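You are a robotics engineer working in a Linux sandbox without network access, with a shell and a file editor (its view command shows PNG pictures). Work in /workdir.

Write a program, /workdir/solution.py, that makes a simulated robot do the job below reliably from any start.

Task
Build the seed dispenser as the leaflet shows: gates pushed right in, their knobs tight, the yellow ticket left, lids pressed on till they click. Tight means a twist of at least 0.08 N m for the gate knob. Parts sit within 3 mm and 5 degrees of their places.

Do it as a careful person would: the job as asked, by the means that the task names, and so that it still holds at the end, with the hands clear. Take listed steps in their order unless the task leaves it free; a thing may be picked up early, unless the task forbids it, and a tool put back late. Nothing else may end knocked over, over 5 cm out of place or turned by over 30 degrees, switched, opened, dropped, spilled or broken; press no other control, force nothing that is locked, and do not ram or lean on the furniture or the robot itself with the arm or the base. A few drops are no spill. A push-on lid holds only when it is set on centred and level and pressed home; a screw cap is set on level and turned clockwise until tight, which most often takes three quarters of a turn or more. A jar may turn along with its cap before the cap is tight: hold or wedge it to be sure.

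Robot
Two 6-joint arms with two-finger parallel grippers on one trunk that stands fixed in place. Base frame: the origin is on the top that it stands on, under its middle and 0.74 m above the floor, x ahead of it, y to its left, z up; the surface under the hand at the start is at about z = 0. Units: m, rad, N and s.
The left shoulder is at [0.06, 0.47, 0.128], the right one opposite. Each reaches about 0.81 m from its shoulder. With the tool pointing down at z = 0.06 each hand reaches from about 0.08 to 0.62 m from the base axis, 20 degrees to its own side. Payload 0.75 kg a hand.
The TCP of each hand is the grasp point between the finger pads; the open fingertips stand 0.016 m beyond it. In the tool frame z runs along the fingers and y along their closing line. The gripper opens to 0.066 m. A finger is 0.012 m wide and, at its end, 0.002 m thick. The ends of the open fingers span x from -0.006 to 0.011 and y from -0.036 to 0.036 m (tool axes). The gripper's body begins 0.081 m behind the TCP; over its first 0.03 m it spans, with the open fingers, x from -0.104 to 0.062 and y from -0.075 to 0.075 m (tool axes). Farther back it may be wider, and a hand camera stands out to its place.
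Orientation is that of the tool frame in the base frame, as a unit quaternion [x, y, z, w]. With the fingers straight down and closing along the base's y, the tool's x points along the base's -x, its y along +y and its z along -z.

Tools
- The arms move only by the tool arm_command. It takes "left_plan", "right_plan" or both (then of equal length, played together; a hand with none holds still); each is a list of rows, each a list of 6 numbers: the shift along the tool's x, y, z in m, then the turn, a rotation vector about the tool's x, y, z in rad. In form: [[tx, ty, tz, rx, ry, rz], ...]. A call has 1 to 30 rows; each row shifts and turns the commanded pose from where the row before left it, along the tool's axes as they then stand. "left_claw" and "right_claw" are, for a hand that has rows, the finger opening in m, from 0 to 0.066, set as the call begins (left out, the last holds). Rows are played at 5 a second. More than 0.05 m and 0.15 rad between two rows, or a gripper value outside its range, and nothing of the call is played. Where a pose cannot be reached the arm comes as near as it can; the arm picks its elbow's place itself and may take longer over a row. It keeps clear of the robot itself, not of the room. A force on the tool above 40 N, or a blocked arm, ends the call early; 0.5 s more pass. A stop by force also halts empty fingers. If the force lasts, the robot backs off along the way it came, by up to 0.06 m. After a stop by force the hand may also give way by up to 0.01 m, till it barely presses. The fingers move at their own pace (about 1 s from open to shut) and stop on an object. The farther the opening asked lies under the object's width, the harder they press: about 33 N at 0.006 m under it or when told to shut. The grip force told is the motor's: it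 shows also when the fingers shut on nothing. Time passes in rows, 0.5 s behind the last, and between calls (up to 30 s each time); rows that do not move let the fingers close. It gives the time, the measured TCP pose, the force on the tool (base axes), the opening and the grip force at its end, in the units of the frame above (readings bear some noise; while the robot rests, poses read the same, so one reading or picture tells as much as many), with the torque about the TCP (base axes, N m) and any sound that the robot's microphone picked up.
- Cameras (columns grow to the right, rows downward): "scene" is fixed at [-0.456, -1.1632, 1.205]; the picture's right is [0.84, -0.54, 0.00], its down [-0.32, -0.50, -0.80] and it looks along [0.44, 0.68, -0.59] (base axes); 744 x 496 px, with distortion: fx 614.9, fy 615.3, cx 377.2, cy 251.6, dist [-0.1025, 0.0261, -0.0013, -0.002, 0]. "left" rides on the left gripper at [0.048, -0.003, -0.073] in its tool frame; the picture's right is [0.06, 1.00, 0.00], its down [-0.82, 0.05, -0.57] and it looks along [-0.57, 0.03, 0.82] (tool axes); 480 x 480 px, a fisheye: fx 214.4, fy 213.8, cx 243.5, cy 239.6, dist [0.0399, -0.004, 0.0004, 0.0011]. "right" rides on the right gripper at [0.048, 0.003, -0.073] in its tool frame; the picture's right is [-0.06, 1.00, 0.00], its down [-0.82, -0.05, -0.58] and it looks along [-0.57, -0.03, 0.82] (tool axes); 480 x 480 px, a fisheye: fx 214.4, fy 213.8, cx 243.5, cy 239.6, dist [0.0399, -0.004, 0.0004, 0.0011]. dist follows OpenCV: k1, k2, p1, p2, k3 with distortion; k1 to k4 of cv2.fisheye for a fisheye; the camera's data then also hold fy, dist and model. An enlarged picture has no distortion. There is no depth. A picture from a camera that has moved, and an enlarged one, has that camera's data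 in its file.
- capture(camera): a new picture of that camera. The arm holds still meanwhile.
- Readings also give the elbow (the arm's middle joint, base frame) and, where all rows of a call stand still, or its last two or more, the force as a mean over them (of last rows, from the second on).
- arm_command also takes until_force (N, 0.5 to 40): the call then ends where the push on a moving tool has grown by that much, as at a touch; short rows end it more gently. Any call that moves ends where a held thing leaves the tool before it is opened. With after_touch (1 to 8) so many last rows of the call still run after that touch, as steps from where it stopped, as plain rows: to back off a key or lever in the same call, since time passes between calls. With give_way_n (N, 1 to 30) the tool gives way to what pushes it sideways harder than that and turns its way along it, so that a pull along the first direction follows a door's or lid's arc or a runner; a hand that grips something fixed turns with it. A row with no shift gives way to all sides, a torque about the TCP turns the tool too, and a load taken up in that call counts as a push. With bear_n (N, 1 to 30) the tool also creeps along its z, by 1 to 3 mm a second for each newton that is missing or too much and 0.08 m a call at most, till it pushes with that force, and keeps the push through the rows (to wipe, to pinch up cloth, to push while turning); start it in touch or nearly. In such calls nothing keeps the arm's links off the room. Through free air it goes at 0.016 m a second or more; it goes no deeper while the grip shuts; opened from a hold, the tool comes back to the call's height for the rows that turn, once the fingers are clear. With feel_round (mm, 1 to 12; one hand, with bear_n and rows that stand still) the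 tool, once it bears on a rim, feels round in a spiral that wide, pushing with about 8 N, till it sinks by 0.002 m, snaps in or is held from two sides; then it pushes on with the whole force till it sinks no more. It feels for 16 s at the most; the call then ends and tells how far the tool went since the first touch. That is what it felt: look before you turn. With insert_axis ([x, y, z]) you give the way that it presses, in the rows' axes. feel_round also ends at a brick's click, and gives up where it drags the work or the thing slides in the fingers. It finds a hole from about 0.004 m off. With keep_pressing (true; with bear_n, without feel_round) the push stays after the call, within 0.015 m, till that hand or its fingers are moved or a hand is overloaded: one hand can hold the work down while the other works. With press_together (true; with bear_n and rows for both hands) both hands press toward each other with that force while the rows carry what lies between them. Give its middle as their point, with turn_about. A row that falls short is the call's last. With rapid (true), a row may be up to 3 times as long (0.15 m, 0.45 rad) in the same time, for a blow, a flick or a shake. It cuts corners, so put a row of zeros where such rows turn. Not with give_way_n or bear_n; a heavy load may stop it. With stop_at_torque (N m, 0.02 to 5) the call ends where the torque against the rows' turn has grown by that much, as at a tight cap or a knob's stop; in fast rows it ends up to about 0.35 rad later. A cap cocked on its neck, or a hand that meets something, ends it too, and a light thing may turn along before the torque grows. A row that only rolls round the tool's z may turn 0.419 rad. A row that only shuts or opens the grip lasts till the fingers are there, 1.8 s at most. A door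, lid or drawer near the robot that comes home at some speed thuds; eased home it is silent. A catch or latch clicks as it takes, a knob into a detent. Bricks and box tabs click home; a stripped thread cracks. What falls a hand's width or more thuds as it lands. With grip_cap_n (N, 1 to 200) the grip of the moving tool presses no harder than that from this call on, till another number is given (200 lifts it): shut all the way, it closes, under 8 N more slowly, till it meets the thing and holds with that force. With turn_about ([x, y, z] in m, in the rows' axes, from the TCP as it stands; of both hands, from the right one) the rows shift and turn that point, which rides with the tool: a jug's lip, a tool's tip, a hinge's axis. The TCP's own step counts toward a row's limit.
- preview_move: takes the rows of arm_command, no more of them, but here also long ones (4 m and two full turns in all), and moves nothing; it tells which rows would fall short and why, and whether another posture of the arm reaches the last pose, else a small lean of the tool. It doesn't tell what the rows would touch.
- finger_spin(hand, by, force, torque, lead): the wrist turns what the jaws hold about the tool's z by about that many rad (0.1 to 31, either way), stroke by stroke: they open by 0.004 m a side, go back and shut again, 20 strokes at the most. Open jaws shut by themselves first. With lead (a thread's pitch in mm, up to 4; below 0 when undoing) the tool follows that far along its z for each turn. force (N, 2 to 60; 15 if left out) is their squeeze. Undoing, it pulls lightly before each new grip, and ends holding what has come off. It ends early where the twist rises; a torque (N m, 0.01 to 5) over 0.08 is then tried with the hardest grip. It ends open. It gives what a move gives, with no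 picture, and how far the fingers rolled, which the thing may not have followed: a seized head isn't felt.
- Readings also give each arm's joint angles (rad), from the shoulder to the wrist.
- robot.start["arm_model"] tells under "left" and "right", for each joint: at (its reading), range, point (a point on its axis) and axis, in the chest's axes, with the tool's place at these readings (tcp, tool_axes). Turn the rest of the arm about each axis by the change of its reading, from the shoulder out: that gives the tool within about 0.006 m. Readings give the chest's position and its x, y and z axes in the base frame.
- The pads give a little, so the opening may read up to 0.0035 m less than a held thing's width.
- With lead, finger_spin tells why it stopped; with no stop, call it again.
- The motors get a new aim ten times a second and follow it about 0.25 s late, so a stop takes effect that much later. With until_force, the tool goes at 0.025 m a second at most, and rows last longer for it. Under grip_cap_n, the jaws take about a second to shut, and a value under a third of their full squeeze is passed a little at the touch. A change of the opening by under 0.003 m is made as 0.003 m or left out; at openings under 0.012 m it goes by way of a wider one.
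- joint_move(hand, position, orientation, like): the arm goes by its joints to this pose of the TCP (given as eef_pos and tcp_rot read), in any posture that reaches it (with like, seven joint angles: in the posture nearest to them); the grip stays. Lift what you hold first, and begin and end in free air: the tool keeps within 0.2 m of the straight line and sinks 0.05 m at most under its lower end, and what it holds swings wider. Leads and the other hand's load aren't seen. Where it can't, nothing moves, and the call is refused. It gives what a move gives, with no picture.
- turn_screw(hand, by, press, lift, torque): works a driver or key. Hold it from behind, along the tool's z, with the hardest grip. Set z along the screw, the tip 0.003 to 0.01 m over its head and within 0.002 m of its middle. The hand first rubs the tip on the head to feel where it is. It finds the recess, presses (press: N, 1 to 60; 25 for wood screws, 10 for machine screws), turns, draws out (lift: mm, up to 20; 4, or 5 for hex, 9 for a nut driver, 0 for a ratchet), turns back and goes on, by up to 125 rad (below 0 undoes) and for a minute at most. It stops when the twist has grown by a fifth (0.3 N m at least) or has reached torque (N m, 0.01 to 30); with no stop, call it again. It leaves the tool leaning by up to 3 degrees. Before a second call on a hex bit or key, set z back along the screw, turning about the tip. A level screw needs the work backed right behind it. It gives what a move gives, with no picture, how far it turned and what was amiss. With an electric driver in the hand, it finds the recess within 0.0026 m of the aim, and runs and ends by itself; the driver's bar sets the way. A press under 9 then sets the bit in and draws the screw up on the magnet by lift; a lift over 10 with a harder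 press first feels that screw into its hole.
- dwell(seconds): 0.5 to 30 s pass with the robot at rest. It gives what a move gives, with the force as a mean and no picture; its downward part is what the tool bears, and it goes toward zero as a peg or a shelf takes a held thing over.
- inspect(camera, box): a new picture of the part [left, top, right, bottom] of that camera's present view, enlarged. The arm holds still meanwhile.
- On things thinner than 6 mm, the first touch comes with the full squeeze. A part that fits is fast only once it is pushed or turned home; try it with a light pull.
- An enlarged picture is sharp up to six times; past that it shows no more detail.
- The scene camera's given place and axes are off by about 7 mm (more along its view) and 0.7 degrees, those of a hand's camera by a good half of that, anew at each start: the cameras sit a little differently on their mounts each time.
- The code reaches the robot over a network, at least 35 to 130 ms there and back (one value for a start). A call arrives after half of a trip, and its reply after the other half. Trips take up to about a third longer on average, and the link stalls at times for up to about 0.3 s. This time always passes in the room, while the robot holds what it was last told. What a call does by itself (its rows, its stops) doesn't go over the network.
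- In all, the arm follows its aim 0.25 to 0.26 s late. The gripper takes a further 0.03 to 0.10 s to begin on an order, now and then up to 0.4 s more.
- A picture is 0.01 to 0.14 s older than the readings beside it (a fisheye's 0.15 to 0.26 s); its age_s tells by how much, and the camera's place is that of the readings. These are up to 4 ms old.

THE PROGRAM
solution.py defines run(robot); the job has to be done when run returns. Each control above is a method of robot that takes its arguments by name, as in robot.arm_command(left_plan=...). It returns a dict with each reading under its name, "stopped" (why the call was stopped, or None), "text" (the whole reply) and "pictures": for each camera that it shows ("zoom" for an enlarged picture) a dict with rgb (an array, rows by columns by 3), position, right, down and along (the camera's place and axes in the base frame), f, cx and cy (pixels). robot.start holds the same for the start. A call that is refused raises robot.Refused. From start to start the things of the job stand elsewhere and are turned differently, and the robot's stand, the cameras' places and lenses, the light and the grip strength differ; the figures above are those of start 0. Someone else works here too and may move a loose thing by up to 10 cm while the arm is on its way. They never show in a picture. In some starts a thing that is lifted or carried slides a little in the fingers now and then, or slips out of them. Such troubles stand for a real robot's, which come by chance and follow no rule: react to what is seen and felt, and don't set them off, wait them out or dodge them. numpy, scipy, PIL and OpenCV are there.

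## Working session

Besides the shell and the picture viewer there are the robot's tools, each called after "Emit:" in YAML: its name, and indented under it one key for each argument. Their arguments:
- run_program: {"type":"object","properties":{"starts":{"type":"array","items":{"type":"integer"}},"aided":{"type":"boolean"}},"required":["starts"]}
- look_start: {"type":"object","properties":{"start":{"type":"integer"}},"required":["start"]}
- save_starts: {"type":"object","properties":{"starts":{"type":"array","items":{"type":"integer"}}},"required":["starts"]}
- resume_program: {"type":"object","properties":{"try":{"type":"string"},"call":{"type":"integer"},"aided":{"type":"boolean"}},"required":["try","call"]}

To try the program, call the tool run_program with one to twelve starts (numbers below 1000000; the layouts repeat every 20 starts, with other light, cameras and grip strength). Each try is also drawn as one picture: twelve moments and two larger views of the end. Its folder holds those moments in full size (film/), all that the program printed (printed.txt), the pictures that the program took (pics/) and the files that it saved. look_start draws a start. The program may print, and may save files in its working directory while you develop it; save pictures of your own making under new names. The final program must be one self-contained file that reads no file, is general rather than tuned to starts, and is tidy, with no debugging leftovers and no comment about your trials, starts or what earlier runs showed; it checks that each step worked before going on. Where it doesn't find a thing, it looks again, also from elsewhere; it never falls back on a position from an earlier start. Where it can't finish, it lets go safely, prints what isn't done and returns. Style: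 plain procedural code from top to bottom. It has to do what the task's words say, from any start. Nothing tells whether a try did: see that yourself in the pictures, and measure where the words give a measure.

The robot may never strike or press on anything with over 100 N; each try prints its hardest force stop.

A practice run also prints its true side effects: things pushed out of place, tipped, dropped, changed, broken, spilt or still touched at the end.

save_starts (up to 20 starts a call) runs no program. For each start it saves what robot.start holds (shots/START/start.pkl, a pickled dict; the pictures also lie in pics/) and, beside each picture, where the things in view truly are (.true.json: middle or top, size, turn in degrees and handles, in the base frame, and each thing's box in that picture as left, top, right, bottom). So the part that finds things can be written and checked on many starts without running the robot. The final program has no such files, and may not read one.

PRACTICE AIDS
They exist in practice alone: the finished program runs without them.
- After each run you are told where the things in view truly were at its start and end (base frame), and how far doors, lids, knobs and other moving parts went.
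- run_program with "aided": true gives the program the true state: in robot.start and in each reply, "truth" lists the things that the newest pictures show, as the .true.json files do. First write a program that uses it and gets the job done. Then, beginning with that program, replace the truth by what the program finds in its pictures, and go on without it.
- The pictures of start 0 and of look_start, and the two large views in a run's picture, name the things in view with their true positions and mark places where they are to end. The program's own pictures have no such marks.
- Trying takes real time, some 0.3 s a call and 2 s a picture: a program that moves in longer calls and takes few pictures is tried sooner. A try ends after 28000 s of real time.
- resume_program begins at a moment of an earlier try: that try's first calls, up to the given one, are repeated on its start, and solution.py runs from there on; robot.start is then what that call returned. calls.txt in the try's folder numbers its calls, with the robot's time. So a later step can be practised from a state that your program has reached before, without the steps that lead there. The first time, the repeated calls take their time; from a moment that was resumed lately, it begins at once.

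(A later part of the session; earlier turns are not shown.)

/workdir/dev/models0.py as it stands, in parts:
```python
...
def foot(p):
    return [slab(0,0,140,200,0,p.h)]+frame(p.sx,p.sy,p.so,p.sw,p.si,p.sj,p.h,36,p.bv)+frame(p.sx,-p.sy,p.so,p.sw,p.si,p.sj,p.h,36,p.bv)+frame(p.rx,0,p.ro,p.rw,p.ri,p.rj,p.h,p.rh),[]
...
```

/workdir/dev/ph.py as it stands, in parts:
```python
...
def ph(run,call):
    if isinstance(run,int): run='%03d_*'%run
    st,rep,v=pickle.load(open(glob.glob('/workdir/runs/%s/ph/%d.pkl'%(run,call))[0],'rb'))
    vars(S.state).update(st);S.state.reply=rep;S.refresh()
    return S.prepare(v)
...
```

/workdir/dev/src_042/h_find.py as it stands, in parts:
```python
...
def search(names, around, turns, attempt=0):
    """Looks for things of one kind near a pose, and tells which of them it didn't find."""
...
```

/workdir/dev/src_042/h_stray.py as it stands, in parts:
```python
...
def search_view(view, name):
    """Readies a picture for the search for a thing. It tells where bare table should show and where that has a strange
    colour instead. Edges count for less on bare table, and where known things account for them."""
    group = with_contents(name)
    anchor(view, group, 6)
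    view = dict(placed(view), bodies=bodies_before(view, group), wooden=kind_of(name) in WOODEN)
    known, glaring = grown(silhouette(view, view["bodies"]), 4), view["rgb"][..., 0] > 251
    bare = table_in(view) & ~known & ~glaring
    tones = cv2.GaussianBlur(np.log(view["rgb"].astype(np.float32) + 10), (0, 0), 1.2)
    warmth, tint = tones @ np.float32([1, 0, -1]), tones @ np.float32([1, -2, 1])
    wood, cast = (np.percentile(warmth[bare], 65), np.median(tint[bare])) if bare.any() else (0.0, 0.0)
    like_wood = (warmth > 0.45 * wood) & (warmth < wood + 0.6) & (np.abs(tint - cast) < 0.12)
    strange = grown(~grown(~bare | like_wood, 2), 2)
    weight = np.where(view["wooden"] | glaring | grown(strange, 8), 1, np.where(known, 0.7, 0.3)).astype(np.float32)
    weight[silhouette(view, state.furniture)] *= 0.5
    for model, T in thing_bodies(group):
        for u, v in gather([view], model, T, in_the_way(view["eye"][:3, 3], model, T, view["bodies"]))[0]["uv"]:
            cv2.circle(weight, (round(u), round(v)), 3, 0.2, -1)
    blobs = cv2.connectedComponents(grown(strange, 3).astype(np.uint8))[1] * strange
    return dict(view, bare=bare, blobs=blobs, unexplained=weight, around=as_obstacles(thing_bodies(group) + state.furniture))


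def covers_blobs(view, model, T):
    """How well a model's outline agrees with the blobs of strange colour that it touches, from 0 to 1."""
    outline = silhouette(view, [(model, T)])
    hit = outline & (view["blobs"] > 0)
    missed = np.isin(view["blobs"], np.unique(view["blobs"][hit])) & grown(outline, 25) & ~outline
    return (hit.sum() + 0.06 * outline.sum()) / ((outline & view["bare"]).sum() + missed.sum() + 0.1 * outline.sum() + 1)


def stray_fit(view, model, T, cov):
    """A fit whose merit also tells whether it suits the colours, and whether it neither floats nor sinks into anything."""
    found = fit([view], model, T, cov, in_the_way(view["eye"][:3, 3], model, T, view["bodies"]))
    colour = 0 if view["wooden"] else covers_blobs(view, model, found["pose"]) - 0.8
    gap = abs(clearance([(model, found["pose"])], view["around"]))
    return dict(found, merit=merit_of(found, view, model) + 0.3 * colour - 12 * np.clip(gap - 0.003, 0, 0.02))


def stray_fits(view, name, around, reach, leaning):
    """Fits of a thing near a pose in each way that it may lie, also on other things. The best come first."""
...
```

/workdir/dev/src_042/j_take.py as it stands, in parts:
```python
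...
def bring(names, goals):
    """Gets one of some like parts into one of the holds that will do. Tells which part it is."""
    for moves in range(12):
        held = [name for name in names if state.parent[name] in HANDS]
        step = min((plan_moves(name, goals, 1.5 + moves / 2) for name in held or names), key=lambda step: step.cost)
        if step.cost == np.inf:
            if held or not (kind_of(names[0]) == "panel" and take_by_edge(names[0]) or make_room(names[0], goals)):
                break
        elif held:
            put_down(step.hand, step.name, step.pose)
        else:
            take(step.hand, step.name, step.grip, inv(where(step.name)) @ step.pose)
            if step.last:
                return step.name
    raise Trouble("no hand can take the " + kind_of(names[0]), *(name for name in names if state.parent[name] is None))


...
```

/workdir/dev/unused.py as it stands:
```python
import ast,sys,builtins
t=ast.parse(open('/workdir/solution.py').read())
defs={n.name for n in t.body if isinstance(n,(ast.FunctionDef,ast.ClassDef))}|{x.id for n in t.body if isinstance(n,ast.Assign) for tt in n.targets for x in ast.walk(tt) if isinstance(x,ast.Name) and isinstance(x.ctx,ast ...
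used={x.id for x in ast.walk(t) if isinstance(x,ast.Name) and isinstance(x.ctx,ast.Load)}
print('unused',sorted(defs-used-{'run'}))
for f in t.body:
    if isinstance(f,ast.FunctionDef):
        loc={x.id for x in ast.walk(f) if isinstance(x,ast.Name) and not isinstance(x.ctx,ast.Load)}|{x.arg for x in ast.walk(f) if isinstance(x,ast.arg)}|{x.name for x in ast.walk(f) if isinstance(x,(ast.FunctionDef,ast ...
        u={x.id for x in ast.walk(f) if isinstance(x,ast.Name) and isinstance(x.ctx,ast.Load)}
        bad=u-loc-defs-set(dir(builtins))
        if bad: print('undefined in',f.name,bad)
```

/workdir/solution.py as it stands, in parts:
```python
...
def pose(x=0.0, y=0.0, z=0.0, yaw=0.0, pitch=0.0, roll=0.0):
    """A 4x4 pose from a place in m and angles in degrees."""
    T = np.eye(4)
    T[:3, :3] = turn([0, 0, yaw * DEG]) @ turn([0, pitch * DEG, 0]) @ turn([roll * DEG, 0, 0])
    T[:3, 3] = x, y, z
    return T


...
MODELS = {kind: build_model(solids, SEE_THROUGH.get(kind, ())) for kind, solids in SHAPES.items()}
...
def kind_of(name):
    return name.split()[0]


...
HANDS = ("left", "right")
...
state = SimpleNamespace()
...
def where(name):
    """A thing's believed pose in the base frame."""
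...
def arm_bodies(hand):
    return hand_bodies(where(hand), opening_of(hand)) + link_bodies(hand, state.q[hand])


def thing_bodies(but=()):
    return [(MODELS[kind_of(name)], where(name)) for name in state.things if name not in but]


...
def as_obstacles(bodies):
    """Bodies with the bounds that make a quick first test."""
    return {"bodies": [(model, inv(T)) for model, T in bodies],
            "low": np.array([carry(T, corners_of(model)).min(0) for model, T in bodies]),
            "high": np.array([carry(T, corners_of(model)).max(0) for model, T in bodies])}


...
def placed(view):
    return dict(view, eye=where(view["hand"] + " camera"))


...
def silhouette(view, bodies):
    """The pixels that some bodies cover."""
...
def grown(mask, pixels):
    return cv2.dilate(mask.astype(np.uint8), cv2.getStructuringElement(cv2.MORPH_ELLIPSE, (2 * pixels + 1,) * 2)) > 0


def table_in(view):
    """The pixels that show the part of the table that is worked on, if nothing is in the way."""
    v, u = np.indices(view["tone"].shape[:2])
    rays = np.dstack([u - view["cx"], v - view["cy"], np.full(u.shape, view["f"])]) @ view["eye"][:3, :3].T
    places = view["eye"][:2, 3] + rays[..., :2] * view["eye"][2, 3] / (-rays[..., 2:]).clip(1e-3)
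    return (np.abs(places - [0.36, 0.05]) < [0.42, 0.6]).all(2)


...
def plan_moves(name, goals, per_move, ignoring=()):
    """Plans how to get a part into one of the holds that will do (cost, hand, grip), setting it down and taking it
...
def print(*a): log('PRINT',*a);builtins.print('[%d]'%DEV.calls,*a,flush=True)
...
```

View /tmp/a.png

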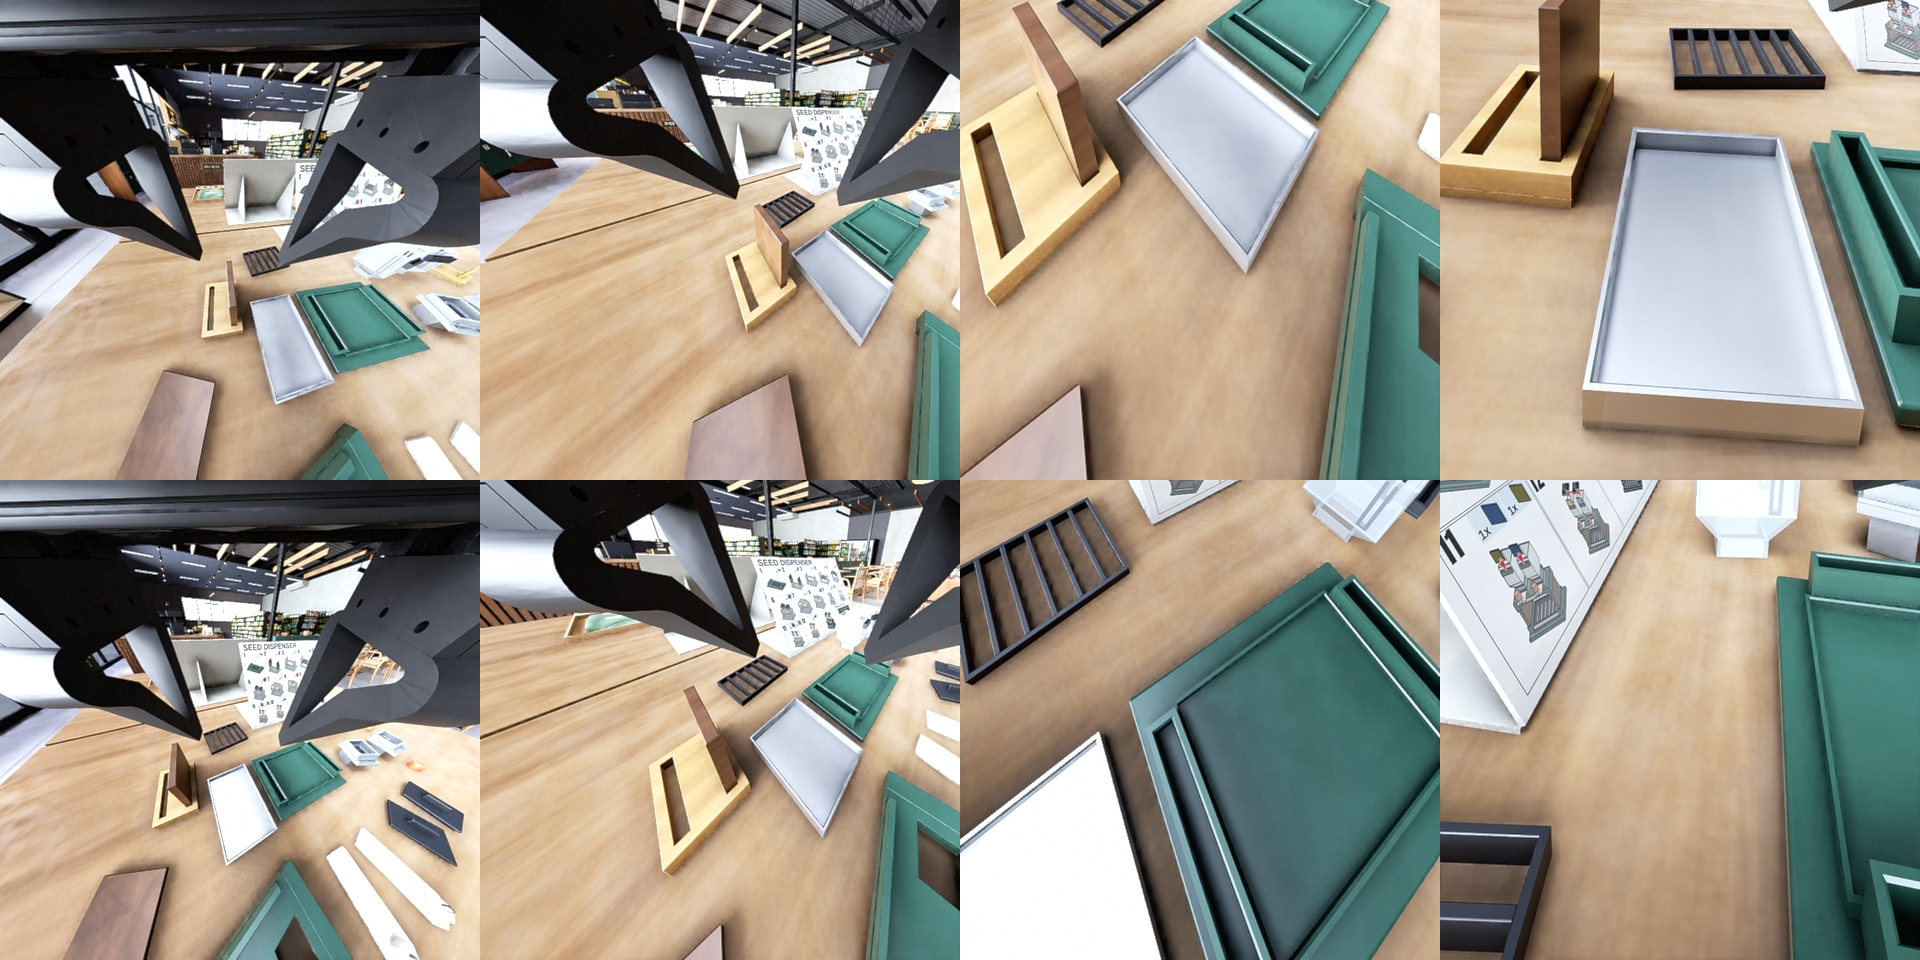

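```bash
cd /workdir; cat > /tmp/t.py <<'EOF'
import sys,glob,re;sys.path.insert(0,'/workdir/dev')
from ph import *
import solution as S, cv2
from solution import state, MODELS, where
for log in sorted(glob.glob('/workdir/runs/04[03]_start*/log.txt')):
    run=log.split('/')[3]
    m=re.search(r'\[(\d+) \d+s\]   support panel',open(log).read())
    for c in (int(m[1]),):
        v=S.placed(ph(run,c))
        tones=cv2.GaussianBlur(np.log(v['rgb'].astype(np.float32)+10),(0,0),1.2)
        bodies=S.thing_bodies()+state.furniture+S.arm_bodies('left')[:3]
        bare=S.table_in(v)&~S.grown(S.silhouette(v,bodies),6)&(v['rgb'][...,0]<=251)
        red=tones@np.float32([1,-1,0]);red-=np.median(red[bare])
        out=[]
        for names in (('panel 1','panel 2'),('block',),('pan',),('rack',),('foot',),('grid',)):
            names=[n for n in state.things if any(n.startswith(k) and S.kind_of(n)==S.kind_of(k) for k in names)]
            mask=~S.grown(~S.silhouette(v,[(MODELS[S.kind_of(n)],where(n)) for n in names]),4)&~S.grown(S.silhouette(v,S.arm_bodies('left')[:3]),6)
            if S.kind_of(names[0])!='panel': mask&=~S.silhouette(v,[(MODELS['panel'],where(n)) for n in ('panel 1','panel 2')])
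            out.append('%s %s'%(names[0][:5],np.percentile(red[mask],[10,50,90]).round(2) if mask.sum()>50 else '-'))
        print(run[4:],*out)
EOF
timeout 500 python /tmp/t.py 2>&1 | tail -50; sed -n 1,146p src/h_find.py
```

```text
start80 panel [-0.05  0.08  0.33] block [-0.06  0.    0.2 ] pan - rack - foot - grid -
start81 panel [0.08 0.16 0.27] block [-0.02  0.09  0.2 ] pan [-0.32 -0.28 -0.23] rack - foot - grid [-0.29 -0.18 -0.14]
start82 panel [-0.07  0.2   0.29] block [-0.08 -0.05  0.05] pan [-0.26 -0.25 -0.09] rack - foot - grid [-0.25 -0.14 -0.03]
start83 panel [-0.01  0.24  0.3 ] block [-0.04 -0.01  0.2 ] pan [-0.2  -0.19 -0.17] rack - foot - grid [-0.2  -0.01  0.07]
start84 panel [0.06 0.18 0.34] block [-0.01  0.05  0.3 ] pan [-0.28 -0.27 -0.07] rack - foot - grid [-0.24 -0.03  0.04]
start85 panel [0.08 0.19 0.23] block [-0.03  0.03  0.11] pan [-0.25 -0.25 -0.04] rack - foot - grid [-0.26 -0.15 -0.01]
start86 panel [-0.09  0.17  0.22] block [-0.06  0.01  0.1 ] pan [-0.27 -0.27 -0.02] rack - foot - grid [-0.26 -0.15 -0.04]
start87 panel [0.08 0.22 0.27] block [-0.02  0.05  0.15] pan [-0.2  -0.19  0.01] rack - foot - grid [-0.18 -0.07  0.12]
start88 panel [0.07 0.2  0.24] block [-0.02  0.04  0.13] pan [-0.23 -0.22 -0.01] rack - foot - grid [-0.17  0.01  0.07]
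start89 panel [-0.05  0.19  0.29] block [-0.05 -0.03  0.01] pan - rack - foot - grid -
start90 panel [-0.07  0.13  0.18] block [-0.09  0.03  0.16] pan [-0.26 -0.23 -0.11] rack - foot - grid [-0.3  -0.23 -0.05]
start91 panel [-0.03  0.12  0.2 ] block [-0.05  0.04  0.15] pan [-0.28 -0.27 -0.12] rack - foot - grid -
start0 panel [-0.01  0.09  0.34] block [-0.04  0.02  0.1 ] pan - rack - foot - grid -
start1 panel [-0.    0.15  0.34] block [-0.03  0.03  0.34] pan [-0.29 -0.27 -0.08] rack - foot - grid [-0.3  -0.11 -0.06]
start10 panel [-0.07  0.04  0.2 ] block [-0.05 -0.02  0.04] pan [-0.26 -0.24 -0.07] rack - foot - grid [-0.3  -0.23 -0.02]
start2 panel [0.07 0.15 0.34] block [-0.08  0.02  0.09] pan [-0.3  -0.27 -0.21] rack - foot - grid [-0.32 -0.25 -0.18]
start3 panel [0.16 0.27 0.41] block [-0.04  0.1   0.2 ] pan [-0.23 -0.22 -0.21] rack - foot - grid [-0.15  0.04  0.14]
start4 panel [-0.    0.17  0.35] block [-0.02  0.02  0.33] pan [-0.27 -0.25 -0.06] rack - foot - grid [-0.18  0.02  0.09]
start5 panel [0.12 0.19 0.23] block [-0.03  0.06  0.15] pan [-0.27 -0.25 -0.05] rack - foot - grid [-0.26 -0.16 -0.  ]
start6 panel [0.08 0.16 0.26] block [-0.09  0.04  0.14] pan [-0.31 -0.3  -0.18] rack - foot - grid [-0.32 -0.28 -0.15]
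start7 panel [0.15 0.19 0.23] block [-0.03  0.07  0.14] pan [-0.23 -0.23 -0.14] rack - foot - grid [-0.24 -0.19  0.1 ]
start8 panel [0.01 0.17 0.21] block [-0.04  0.    0.12] pan [-0.28 -0.26 -0.05] rack - foot - grid [-0.19 -0.06 -0.01]
# ---------------------------------------------------------------- finding the parts

# Where the search for each kind begins, counted from the foot (x, y, yaw), and how far it is likely turned from that.
SEARCH = {"pan": (-0.02, 0.2, 95, 45), "bracket": (-0.22, 0.16, 0, 45), "grid": (0.18, 0.15, 0, 45),
          "block": (0.06, 0.32, 0, 45), "gate": (-0.18, 0, 0, 45), "spout": (-0.05, -0.22, 0, 40),
          "hopper": (0.06, -0.22, 0, 35), "rack": (0.02, -0.36, 0, 40), "lid": (-0.2, -0.15, 0, 45),
          "knob": (-0.2, -0.25, 0, 15)}
# The share of its edges that a part has to show to count as found. Plain shapes fit false places more easily.
LIKENESS = {"foot": 0.44, "block": 0.5, "panel": 0.5, "pan": 0.55, "grid": 0.38, "bracket": 0.41, "spout": 0.44, "gate": 0.5,
            "knob": 0.46, "hopper": 0.38, "rack": 0.35, "pane": 0.5, "ticket": 0.55, "lid": 0.52}
ON_TABLE = spread((30, 30, 0.2), (0.1, 0.1, 15))


def level(T):
    return pose(T[0, 3], T[1, 3], 0, yaw_of(T))


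def anchor(view, but=(), most=3):
    """Corrects the arm's errors by the known things that fill most of a picture."""
    back, shown = inv(where(view["hand"] + " camera")), []
    for name in state.things:
        if state.parent[name] is None and name not in but:
            model = MODELS[kind_of(name)]
            X = carry(back @ where(name), model["points"])
            uv = project(view, X)
            inside = (X[:, 2] > 0.02) & (uv > 0).all(1) & (uv < 480).all(1)
            if inside.mean() > 0.6:
                shown.append((inside.mean() * radius_of(model), name))
    for _, name in sorted(shown, reverse=True)[:most]:
        sense(view, with_contents(name), spread(0.4, 0.3))


def nearer_hand(point):
    return "left" if point[1] > 0.02 else "right"


def look_over(centre, reach, height, attempt=0, hand=None, farthest=0.36):
    """A picture of a square of the table."""
    hand = hand or nearer_hand(centre)
    target = np.array([centre[0], centre[1], 0.3 * height])
    poses = viewpoints(hand, target, min(farthest, 2.2 * reach + 0.7 * height), 10 + 25 * (attempt % 2))
    if not poses:
        park(other_hand(hand))
        poses = viewpoints(hand, target, 0.3, 30)
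    if not poses:
        return None
    travel(hand, poses[min(2 * attempt, len(poses) - 1)], claw=None if held_in(hand) else 0.066)
    return photograph(hand, np.array(slab(centre[0], centre[1], 2 * reach, 2 * reach, 0, 0.3 * height)), 0.0)


def enter(name, T):
    """Adds a thing that stands on the table, and what it holds, to the known things."""
    believe(name, None, level(T), ON_TABLE)
    state.things.append(name)
    for inner, U in CONTENTS.get(name, ()):
        believe(inner, name, U, spread((0.5, 0.5, 0.3), (1.2, 1.2, 0.5)))
        state.things.append(inner)


def search(names, around, turns, attempt=0):
    """Looks for things of one kind near a pose, and tells which of them it didn't find."""
    kind, names, reach = kind_of(names[0]), list(names), 0.12
    model = merge([(MODELS[kind], np.eye(4))] + [(MODELS[kind_of(inner)], U) for inner, U in CONTENTS.get(kind, ())])
    view = look_over(around[:3, 3], reach + 0.5 * radius_of(MODELS[kind]), model["high"][2], attempt)
    if view is None:
        return names
    anchor(view)
    believe("probe", None, around, spread(0.01, 0.01))
    doubt = np.sqrt(np.diag(relative("probe", view["hand"] + " camera")[1]))
    cov = spread((3, 3, 0.7 + doubt[2] / MM), (0.3 + doubt[3] / DEG, 0.3 + doubt[4] / DEG, 3))
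    for found in guesses(view, model, around, reach, turns, cov, ()):
        if not names or found["match"] < LIKENESS[kind] - 0.1 or overlaps(model, found["pose"], ()):
            continue
        close = photograph(view["hand"], carry(found["pose"], corners_of(model)))
        again = fit_in(close, model, found["pose"], cov, blockers_for(close, model, found["pose"], ()))
        if again["match"] > LIKENESS[kind] and again["count"] > 40:
            name = names.pop(0)
            enter(name, again["pose"])
            accept(close, name, again, spread(0.4, 0.3), middle_of(model))
    return names


def outward_from(around):
    """A pose, twice, and then poses all over the table, the nearest first."""
    shifts = sorted(product(np.arange(-4, 5) * 0.13, np.arange(-7, 8) * 0.13), key=np.linalg.norm)
    poses = [pose(*shift) @ around for shift in shifts[1:]]
    return [around, around] + [T for T in poses if 0.02 < T[0, 3] < 0.72 and abs(T[1, 3] - 0.08) < 0.55]


def find(names, around, turns):
    """Searches outward from a pose until these things of one kind are found."""
    for attempt, T in enumerate(outward_from(around)):
        if names:
            names = search(names, T, turns if attempt == 0 else min(90, 2 * turns), attempt if attempt < 2 else 0)
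    if names:
        raise Trouble("can't find the " + kind_of(names[0]))


def find_leaflet():
    """The leaflet's stand behind the parts, which the arms have to keep clear of."""
    around = pose(*where("foot")[:2, 3]) @ pose(0.16, -0.2)
    for T in viewpoints("right", carry(around, (0.06, 0, 0.1)), 0.4, 50)[:12:3]:
        travel("right", T)
        view = photograph("right", carry(around, corners_of(LEAFLET_STAND)))
        for found in guesses(view, LEAFLET_STAND, around, 0.1, 20, spread((4, 4, 3), (0.5, 1, 2)), ())[:1]:
            if convinces(found):
                return state.furniture.append((LEAFLET_STAND, found["pose"]))
    raise Trouble("can't find the leaflet")


def sort_tickets():
    """Tells the tickets apart by their colour: the yellow one goes to the left."""
    def yellowness(name):
        face = np.array([(0, y, z) for y in range(-16, 17, 4) for z in (30, 35, 40)]) * MM
        pixels = project(view, carry(inv(where(view["hand"] + " camera")) @ where(name), face))
        columns, rows = np.rint(pixels).astype(int).clip(0, 479).T
        return np.median(view["tone"][rows, columns] @ [1, 0, -1])

    view = look_over(where("rack")[:3, 3], 0.08, 0.06, 1)
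    if view is None or not sense(view, with_contents("rack")):
        raise Trouble("the tickets don't show", "rack")
    state.tickets = dict(zip((-1, 1), sorted(("ticket 1", "ticket 2"), key=yellowness)))


def survey():
    """Calibrates both hands and finds every part."""
    state.keep_out = [(build_model([box(100, 750, -380, 380, 0, 125), box(270, 750, 380, 620, 0, 125),
                                   box(600, 900, -400, 200, 0, 260)], spacing=500), np.eye(4))]
    for hand in HANDS:
        park(hand)
        calibrate_fingers(hand)
    if "foot" not in state.things:
        find(["foot"], pose(0.4, 0.12), 15)
    for kind, (x, y, yaw, turns) in SEARCH.items():
        if kind == "spout" and state.furniture[-1][0] is not LEAFLET_STAND:
            park("left")
            view = look_over(where("foot")[:3, 3] - [0.05, 0, 0], 0.17, 0.03, hand="right")
            if view is not None:
                anchor(view)
            find_leaflet()
        names = [kind + " 1", kind + " 2"] if kind in ("gate", "spout", "hopper", "lid", "knob") else [kind]
        find([name for name in names if name not in state.things], pose(*where("foot")[:2, 3]) @ pose(x, y, 0, yaw), turns)
    state.keep_out = []
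    sort_tickets()
```

```bash
cd /workdir; python - <<'EOF'
import re
p='src/h_stray.py';s=open(p).read()
s=s.replace('''    blobs = cv2.connectedComponents(grown(strange, 3).astype(np.uint8))[1] * strange
    return dict(view, bare=bare, blobs=blobs, unexplained=weight, around=as_obstacles(thing_bodies(group) + state.furniture))
''','''    blobs = cv2.connectedComponents(grown(strange, 3).astype(np.uint8))[1] * strange
    return dict(view, bare=bare, blobs=blobs, brown=warmth + tint > wood + cast - 0.22, unexplained=weight,
                around=as_obstacles(thing_bodies(group) + state.furniture))
''')
s=s.replace('''def covers_blobs(view, model, T):
    """How well a model's outline agrees with the blobs of strange colour that it touches, from 0 to 1."""
    outline = silhouette(view, [(model, T)])
''','''def suits_colours(view, model, T):
    """How well a model's outline agrees with the blobs of strange colour that it touches, from 0 to 1.
    A wooden thing only has to be brown in good part."""
    outline = silhouette(view, [(model, T)])
    if view["wooden"]:
        return min(0.8, 2 * (outline & view["brown"]).sum() / (outline.sum() + 1))
''')
s=s.replace('''    colour = 0 if view["wooden"] else covers_blobs(view, model, found["pose"]) - 0.8
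''','''    colour = suits_colours(view, model, found["pose"]) - 0.8
''')
open(p,'w').write(s)
p='src/j_take.py';s=open(p).read()
s=s.replace('''    """Gets one of some like parts into one of the holds that will do. Tells which part it is."""
    for moves in range(12):
        held = [name for name in names if state.parent[name] in HANDS]
        step = min((plan_moves(name, goals, 1.5 + moves / 2) for name in held or names), key=lambda step: step.cost)
''','''    """Gets one of some like parts into one of the holds that will do, rather one that is near the foot. Tells which it is."""
    for moves in range(12):
        held = [name for name in names if state.parent[name] in HANDS]
        steps = {name: plan_moves(name, goals, 1.5 + moves / 2) for name in held or names}
        step = steps[min(steps, key=lambda name: steps[name].cost + 10 * np.linalg.norm((where(name) - where("foot"))[:2, 3]))]
''')
open(p,'w').write(s)
EOF
grep -n covers_blobs -r src dev/*.py; dev/go.sh - 0 99; cat dev/go.sh; cat > /tmp/t2.py <<'EOF'
import sys,glob,re;sys.path.insert(0,'/workdir/dev')
from ph import *
import solution as S, cv2
from solution import state, MODELS, where, pose
S.log=lambda *a:print(*a); S.draw=lambda *a,**k:None
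for run,c,name,at in (('043_start7',107,'panel 1',(412,304,-3)),('043_start7',127,'panel 1',(427,285,-91))):
    v=S.search_view(ph(run,c),name)
    S.stray_fits(v,name,pose(at[0]/1e3,at[1]/1e3,0,at[2]),0.04,True)
for log in sorted(glob.glob('/workdir/runs/043_start*/log.txt')):
    run=log.split('/')[3]
    if run in('043_start7',): continue
    L=open(log).read().split('\n')
    for i,l in enumerate(L):
        if 'EXAMINE True' in l:
            m=re.match(r'\[(\d+) .*STRAY #\d+ (panel \d) \[ *(\S+) +(\S+) +(\S+) *\]',[x for x in L[:i] if 'STRAY' in x][-1])
            print(run,[x for x in L[:i] if 'STRAY' in x][-1][:150])
            v=S.search_view(ph(run,int(m[1])),m[2])
            S.stray_fits(v,m[2],pose(float(m[3])/1e3,float(m[4])/1e3,0,float(m[5])),0.04,True)
            break
EOF
timeout 560 python /tmp/t2.py 2>&1 | grep -v "accept\|NO MATCH" | cut -c1-220
```

```text
#!/bin/bash
# go.sh RUN CALL LAST : dev build that resumes from a checkpoint
if [ "$1" = "-" ]; then ck=None; else ck="'$(ls -d /workdir/runs/$1*|head -1)/ck/$2.pkl'"; fi
echo "def run(robot): steps(robot,$ck,${3:-99})" > /workdir/dev/main.py
/workdir/dev/build.sh z_dev.py main.py; python -m py_compile /workdir/solution.py
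STRAY #1 panel 1 [412. 304.  -3.] 0.04 ['0.49/0.38 [399. 279.  18.] [81. -0. 90.]', '0.49/0.38 [399. 279.  18.] [-81.   0. -90.]', '0.48/0.36 [396. 279.  21.] [82.  1. 89.]']
STRAY #1 panel 1 [427. 285. -91.] 0.04 ['0.54/0.43 [401. 281.  16.] [-81.   1. -90.]', '0.54/0.42 [399. 279.  18.] [82. -0. 90.]', '0.53/0.42 [398. 279.  20.] [-82.   0. -90.]']
043_start0 [97 132s] STRAY #82 panel 2 [329. 362.  -0.] 0.04 ['0.75/0.75 [340. 408.  17.] [-88. -14. -93.]', '0.75/0.75 [340. 408.  17.] [88. 14. 87.]', '0.75/0.
STRAY #1 panel 2 [329. 362.   0.] 0.04 ['0.75/0.75 [340. 408.  17.] [88. 14. 87.]', '0.75/0.75 [340. 408.  17.] [-88. -14. -93.]', '0.75/0.75 [340. 408.  17.] [-92.  14.  87.]']
043_start1 [98 131s] STRAY #81 panel 1 [493. 481.  25.] 0.04 ['0.76/0.76 [512. 487.  45.] [142. -90.  65.]', '0.76/0.76 [512. 487.  45.] [-143.   90. -115.]', '0
STRAY #1 panel 1 [493. 481.  25.] 0.04 ['0.76/0.76 [512. 487.  44.] [  39.   90. -114.]', '0.76/0.76 [512. 487.  44.] [-39. -90.  67.]', '0.76/0.76 [512. 487.  44.] [-144.   90. -116.]']
043_start10 [128 276s] STRAY #125 panel 1 [346. 353.   5.] 0.04 ['0.57/0.57 [373. 339.   9.] [90.  0. 86.]', '0.52/0.52 [356. 340.  12.] [90.  8. 86.]', '0.52/0.5
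STRAY #1 panel 1 [346. 353.   5.] 0.04 ['0.52/0.28 [356. 340.  12.] [ 90.  -8. -94.]', '0.52/0.28 [356. 340.  12.] [-90.   8.  86.]', '0.52/0.28 [355. 340.  12.] [90.  8. 86.]']
043_start2 [97 130s] STRAY #85 panel 2 [380. 212.  -3.] 0.04 ['0.55/0.55 [402. 210.  45.] [ -70.  -89. -114.]', '0.55/0.55 [402. 210.  45.] [ 116.  -89. -121.]',
STRAY #1 panel 2 [380. 212.  -3.] 0.04 ['0.55/0.55 [402. 210.  45.] [ 116.  -89. -120.]', '0.55/0.55 [402. 210.  45.] [-116.   89.   60.]', '0.55/0.55 [402. 210.  45.] [ -71.  -89. -113.]']
043_start3 [96 131s] STRAY #81 panel 2 [453. 303.  -0.] 0.04 ['0.69/0.69 [465. 305.  70.] [179. -16.  -1.]', '0.69/0.69 [465. 305.  70.] [  1.  16. 179.]', '0.69
STRAY #1 panel 2 [453. 303.   0.] 0.04 ['0.69/0.69 [465. 305.  70.] [179. -16.  -1.]', '0.69/0.69 [465. 305.  70.] [ -1. -16.  -1.]', '0.69/0.69 [465. 305.  70.] [  1.  16. 179.]']
043_start4 [96 130s] STRAY #81 panel 1 [320. 438.  35.] 0.04 ['0.67/0.67 [362. 454.  19.] [77. -1. 41.]', '0.66/0.66 [362. 454.  19.] [-103.   -1.   41.]', '0.66
STRAY #1 panel 1 [320. 438.  35.] 0.04 ['0.67/0.67 [362. 454.  19.] [77. -1. 41.]', '0.67/0.67 [362. 454.  19.] [ 103.    1. -139.]', '0.66/0.66 [362. 454.  19.] [-103.   -1.   41.]']
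043_start5 [96 128s] STRAY #82 panel 1 [362. 421.  -4.] 0.04 ['0.70/0.70 [362. 415.  45.] [-123.  -90.  -58.]', '0.70/0.70 [362. 415.  45.] [ 45. -90. -45.]', '0
STRAY #1 panel 1 [362. 421.  -4.] 0.04 ['0.70/0.70 [361. 415.  46.] [-19.  90. 160.]', '0.70/0.70 [362. 415.  45.] [ 45. -90. -46.]', '0.70/0.70 [362. 415.  45.] [-123.  -90.  -58.]']
043_start6 [96 126s] STRAY #83 panel 1 [283. 435.   4.] 0.04 ['0.60/0.60 [284. 437.  45.] [ 179.  -90. -175.]', '0.60/0.60 [284. 437.  45.] [  -3.  -90. -172.]',
STRAY #1 panel 1 [283. 435.   4.] 0.04 ['0.60/0.60 [284. 436.  45.] [-87. -90. -88.]', '0.60/0.60 [284. 436.  45.] [ 95. -90. -91.]', '0.60/0.60 [284. 436.  45.] [63. 90. 67.]']
043_start8 [101 140s] STRAY #91 panel 1 [278. 471.  -1.] 0.04 ['0.82/0.82 [278. 469.  46.] [-107.  -90.  -73.]', '0.82/0.82 [278. 469.  46.] [107.  90. 107.]', '
STRAY #1 panel 1 [278. 471.  -1.] 0.04 ['0.82/0.82 [278. 469.  46.] [ 74. -90. -74.]', '0.82/0.82 [278. 469.  46.] [-107.  -90.  -73.]', '0.82/0.82 [278. 469.  46.] [-73.  90. 107.]']
```

```bash
cd /workdir; sed -i 's|return min(0.8, 2 \* (outline & view\["brown"\]).sum() / (outline.sum() + 1))|return min(0.8, 2 * (outline \& view["brown"]).sum() / (outline.sum() + 1) - 0.45)|' src/h_stray.py; grep -n brown src/h_stray.py; dev/go.sh - 0 99; timeout 560 python /tmp/t2.py 2>&1 | grep -v "accept\|NO MATCH" | grep "^STRAY" | cut -c1-120; python dev/unused.py
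```

```text
50:    return dict(view, bare=bare, blobs=blobs, brown=warmth + tint > wood + cast - 0.22, unexplained=weight,
56:    A wooden thing only has to be brown in good part."""
59:        return min(0.8, 2 * (outline & view["brown"]).sum() / (outline.sum() + 1) - 0.45)
STRAY #1 panel 1 [412. 304.  -3.] 0.04 ['0.49/0.25 [399. 279.  18.] [81. -0. 90.]', '0.49/0.25 [399. 279.  18.] [-81.   
STRAY #1 panel 1 [427. 285. -91.] 0.04 ['0.54/0.29 [401. 281.  16.] [-81.   1. -90.]', '0.54/0.29 [399. 279.  18.] [82. 
STRAY #1 panel 2 [329. 362.   0.] 0.04 ['0.75/0.75 [340. 408.  17.] [88. 14. 87.]', '0.75/0.75 [340. 408.  17.] [-88. -1
STRAY #1 panel 1 [493. 481.  25.] 0.04 ['0.76/0.76 [512. 487.  44.] [  39.   90. -114.]', '0.76/0.76 [512. 487.  44.] [-
STRAY #1 panel 1 [346. 353.   5.] 0.04 ['0.52/0.15 [356. 340.  12.] [ 90.  -8. -94.]', '0.52/0.15 [356. 340.  12.] [-90.
STRAY #1 panel 2 [380. 212.  -3.] 0.04 ['0.55/0.55 [402. 210.  45.] [ 116.  -89. -120.]', '0.55/0.55 [402. 210.  45.] [-
STRAY #1 panel 2 [453. 303.   0.] 0.04 ['0.69/0.69 [465. 305.  70.] [179. -16.  -1.]', '0.69/0.69 [465. 305.  70.] [ -1.
STRAY #1 panel 1 [320. 438.  35.] 0.04 ['0.67/0.67 [362. 454.  19.] [77. -1. 41.]', '0.67/0.67 [362. 454.  19.] [ 103.  
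STRAY #1 panel 1 [362. 421.  -4.] 0.04 ['0.70/0.70 [361. 415.  46.] [-19.  90. 160.]', '0.70/0.70 [362. 415.  45.] [ 45.
STRAY #1 panel 1 [283. 435.   4.] 0.04 ['0.60/0.60 [284. 436.  45.] [-87. -90. -88.]', '0.60/0.60 [284. 436.  45.] [ 95.
STRAY #1 panel 1 [278. 471.  -1.] 0.04 ['0.82/0.82 [278. 469.  46.] [ 74. -90. -74.]', '0.82/0.82 [278. 469.  46.] [-107
unused ['_start_beliefs', '_survey', 'report']
```

```bash
cd /workdir; rm -rf dev/src_044; cp -r src dev/src_044; tail -2 solution.py
```

```text
    finish()
def run(robot): steps(robot,None,99)
```

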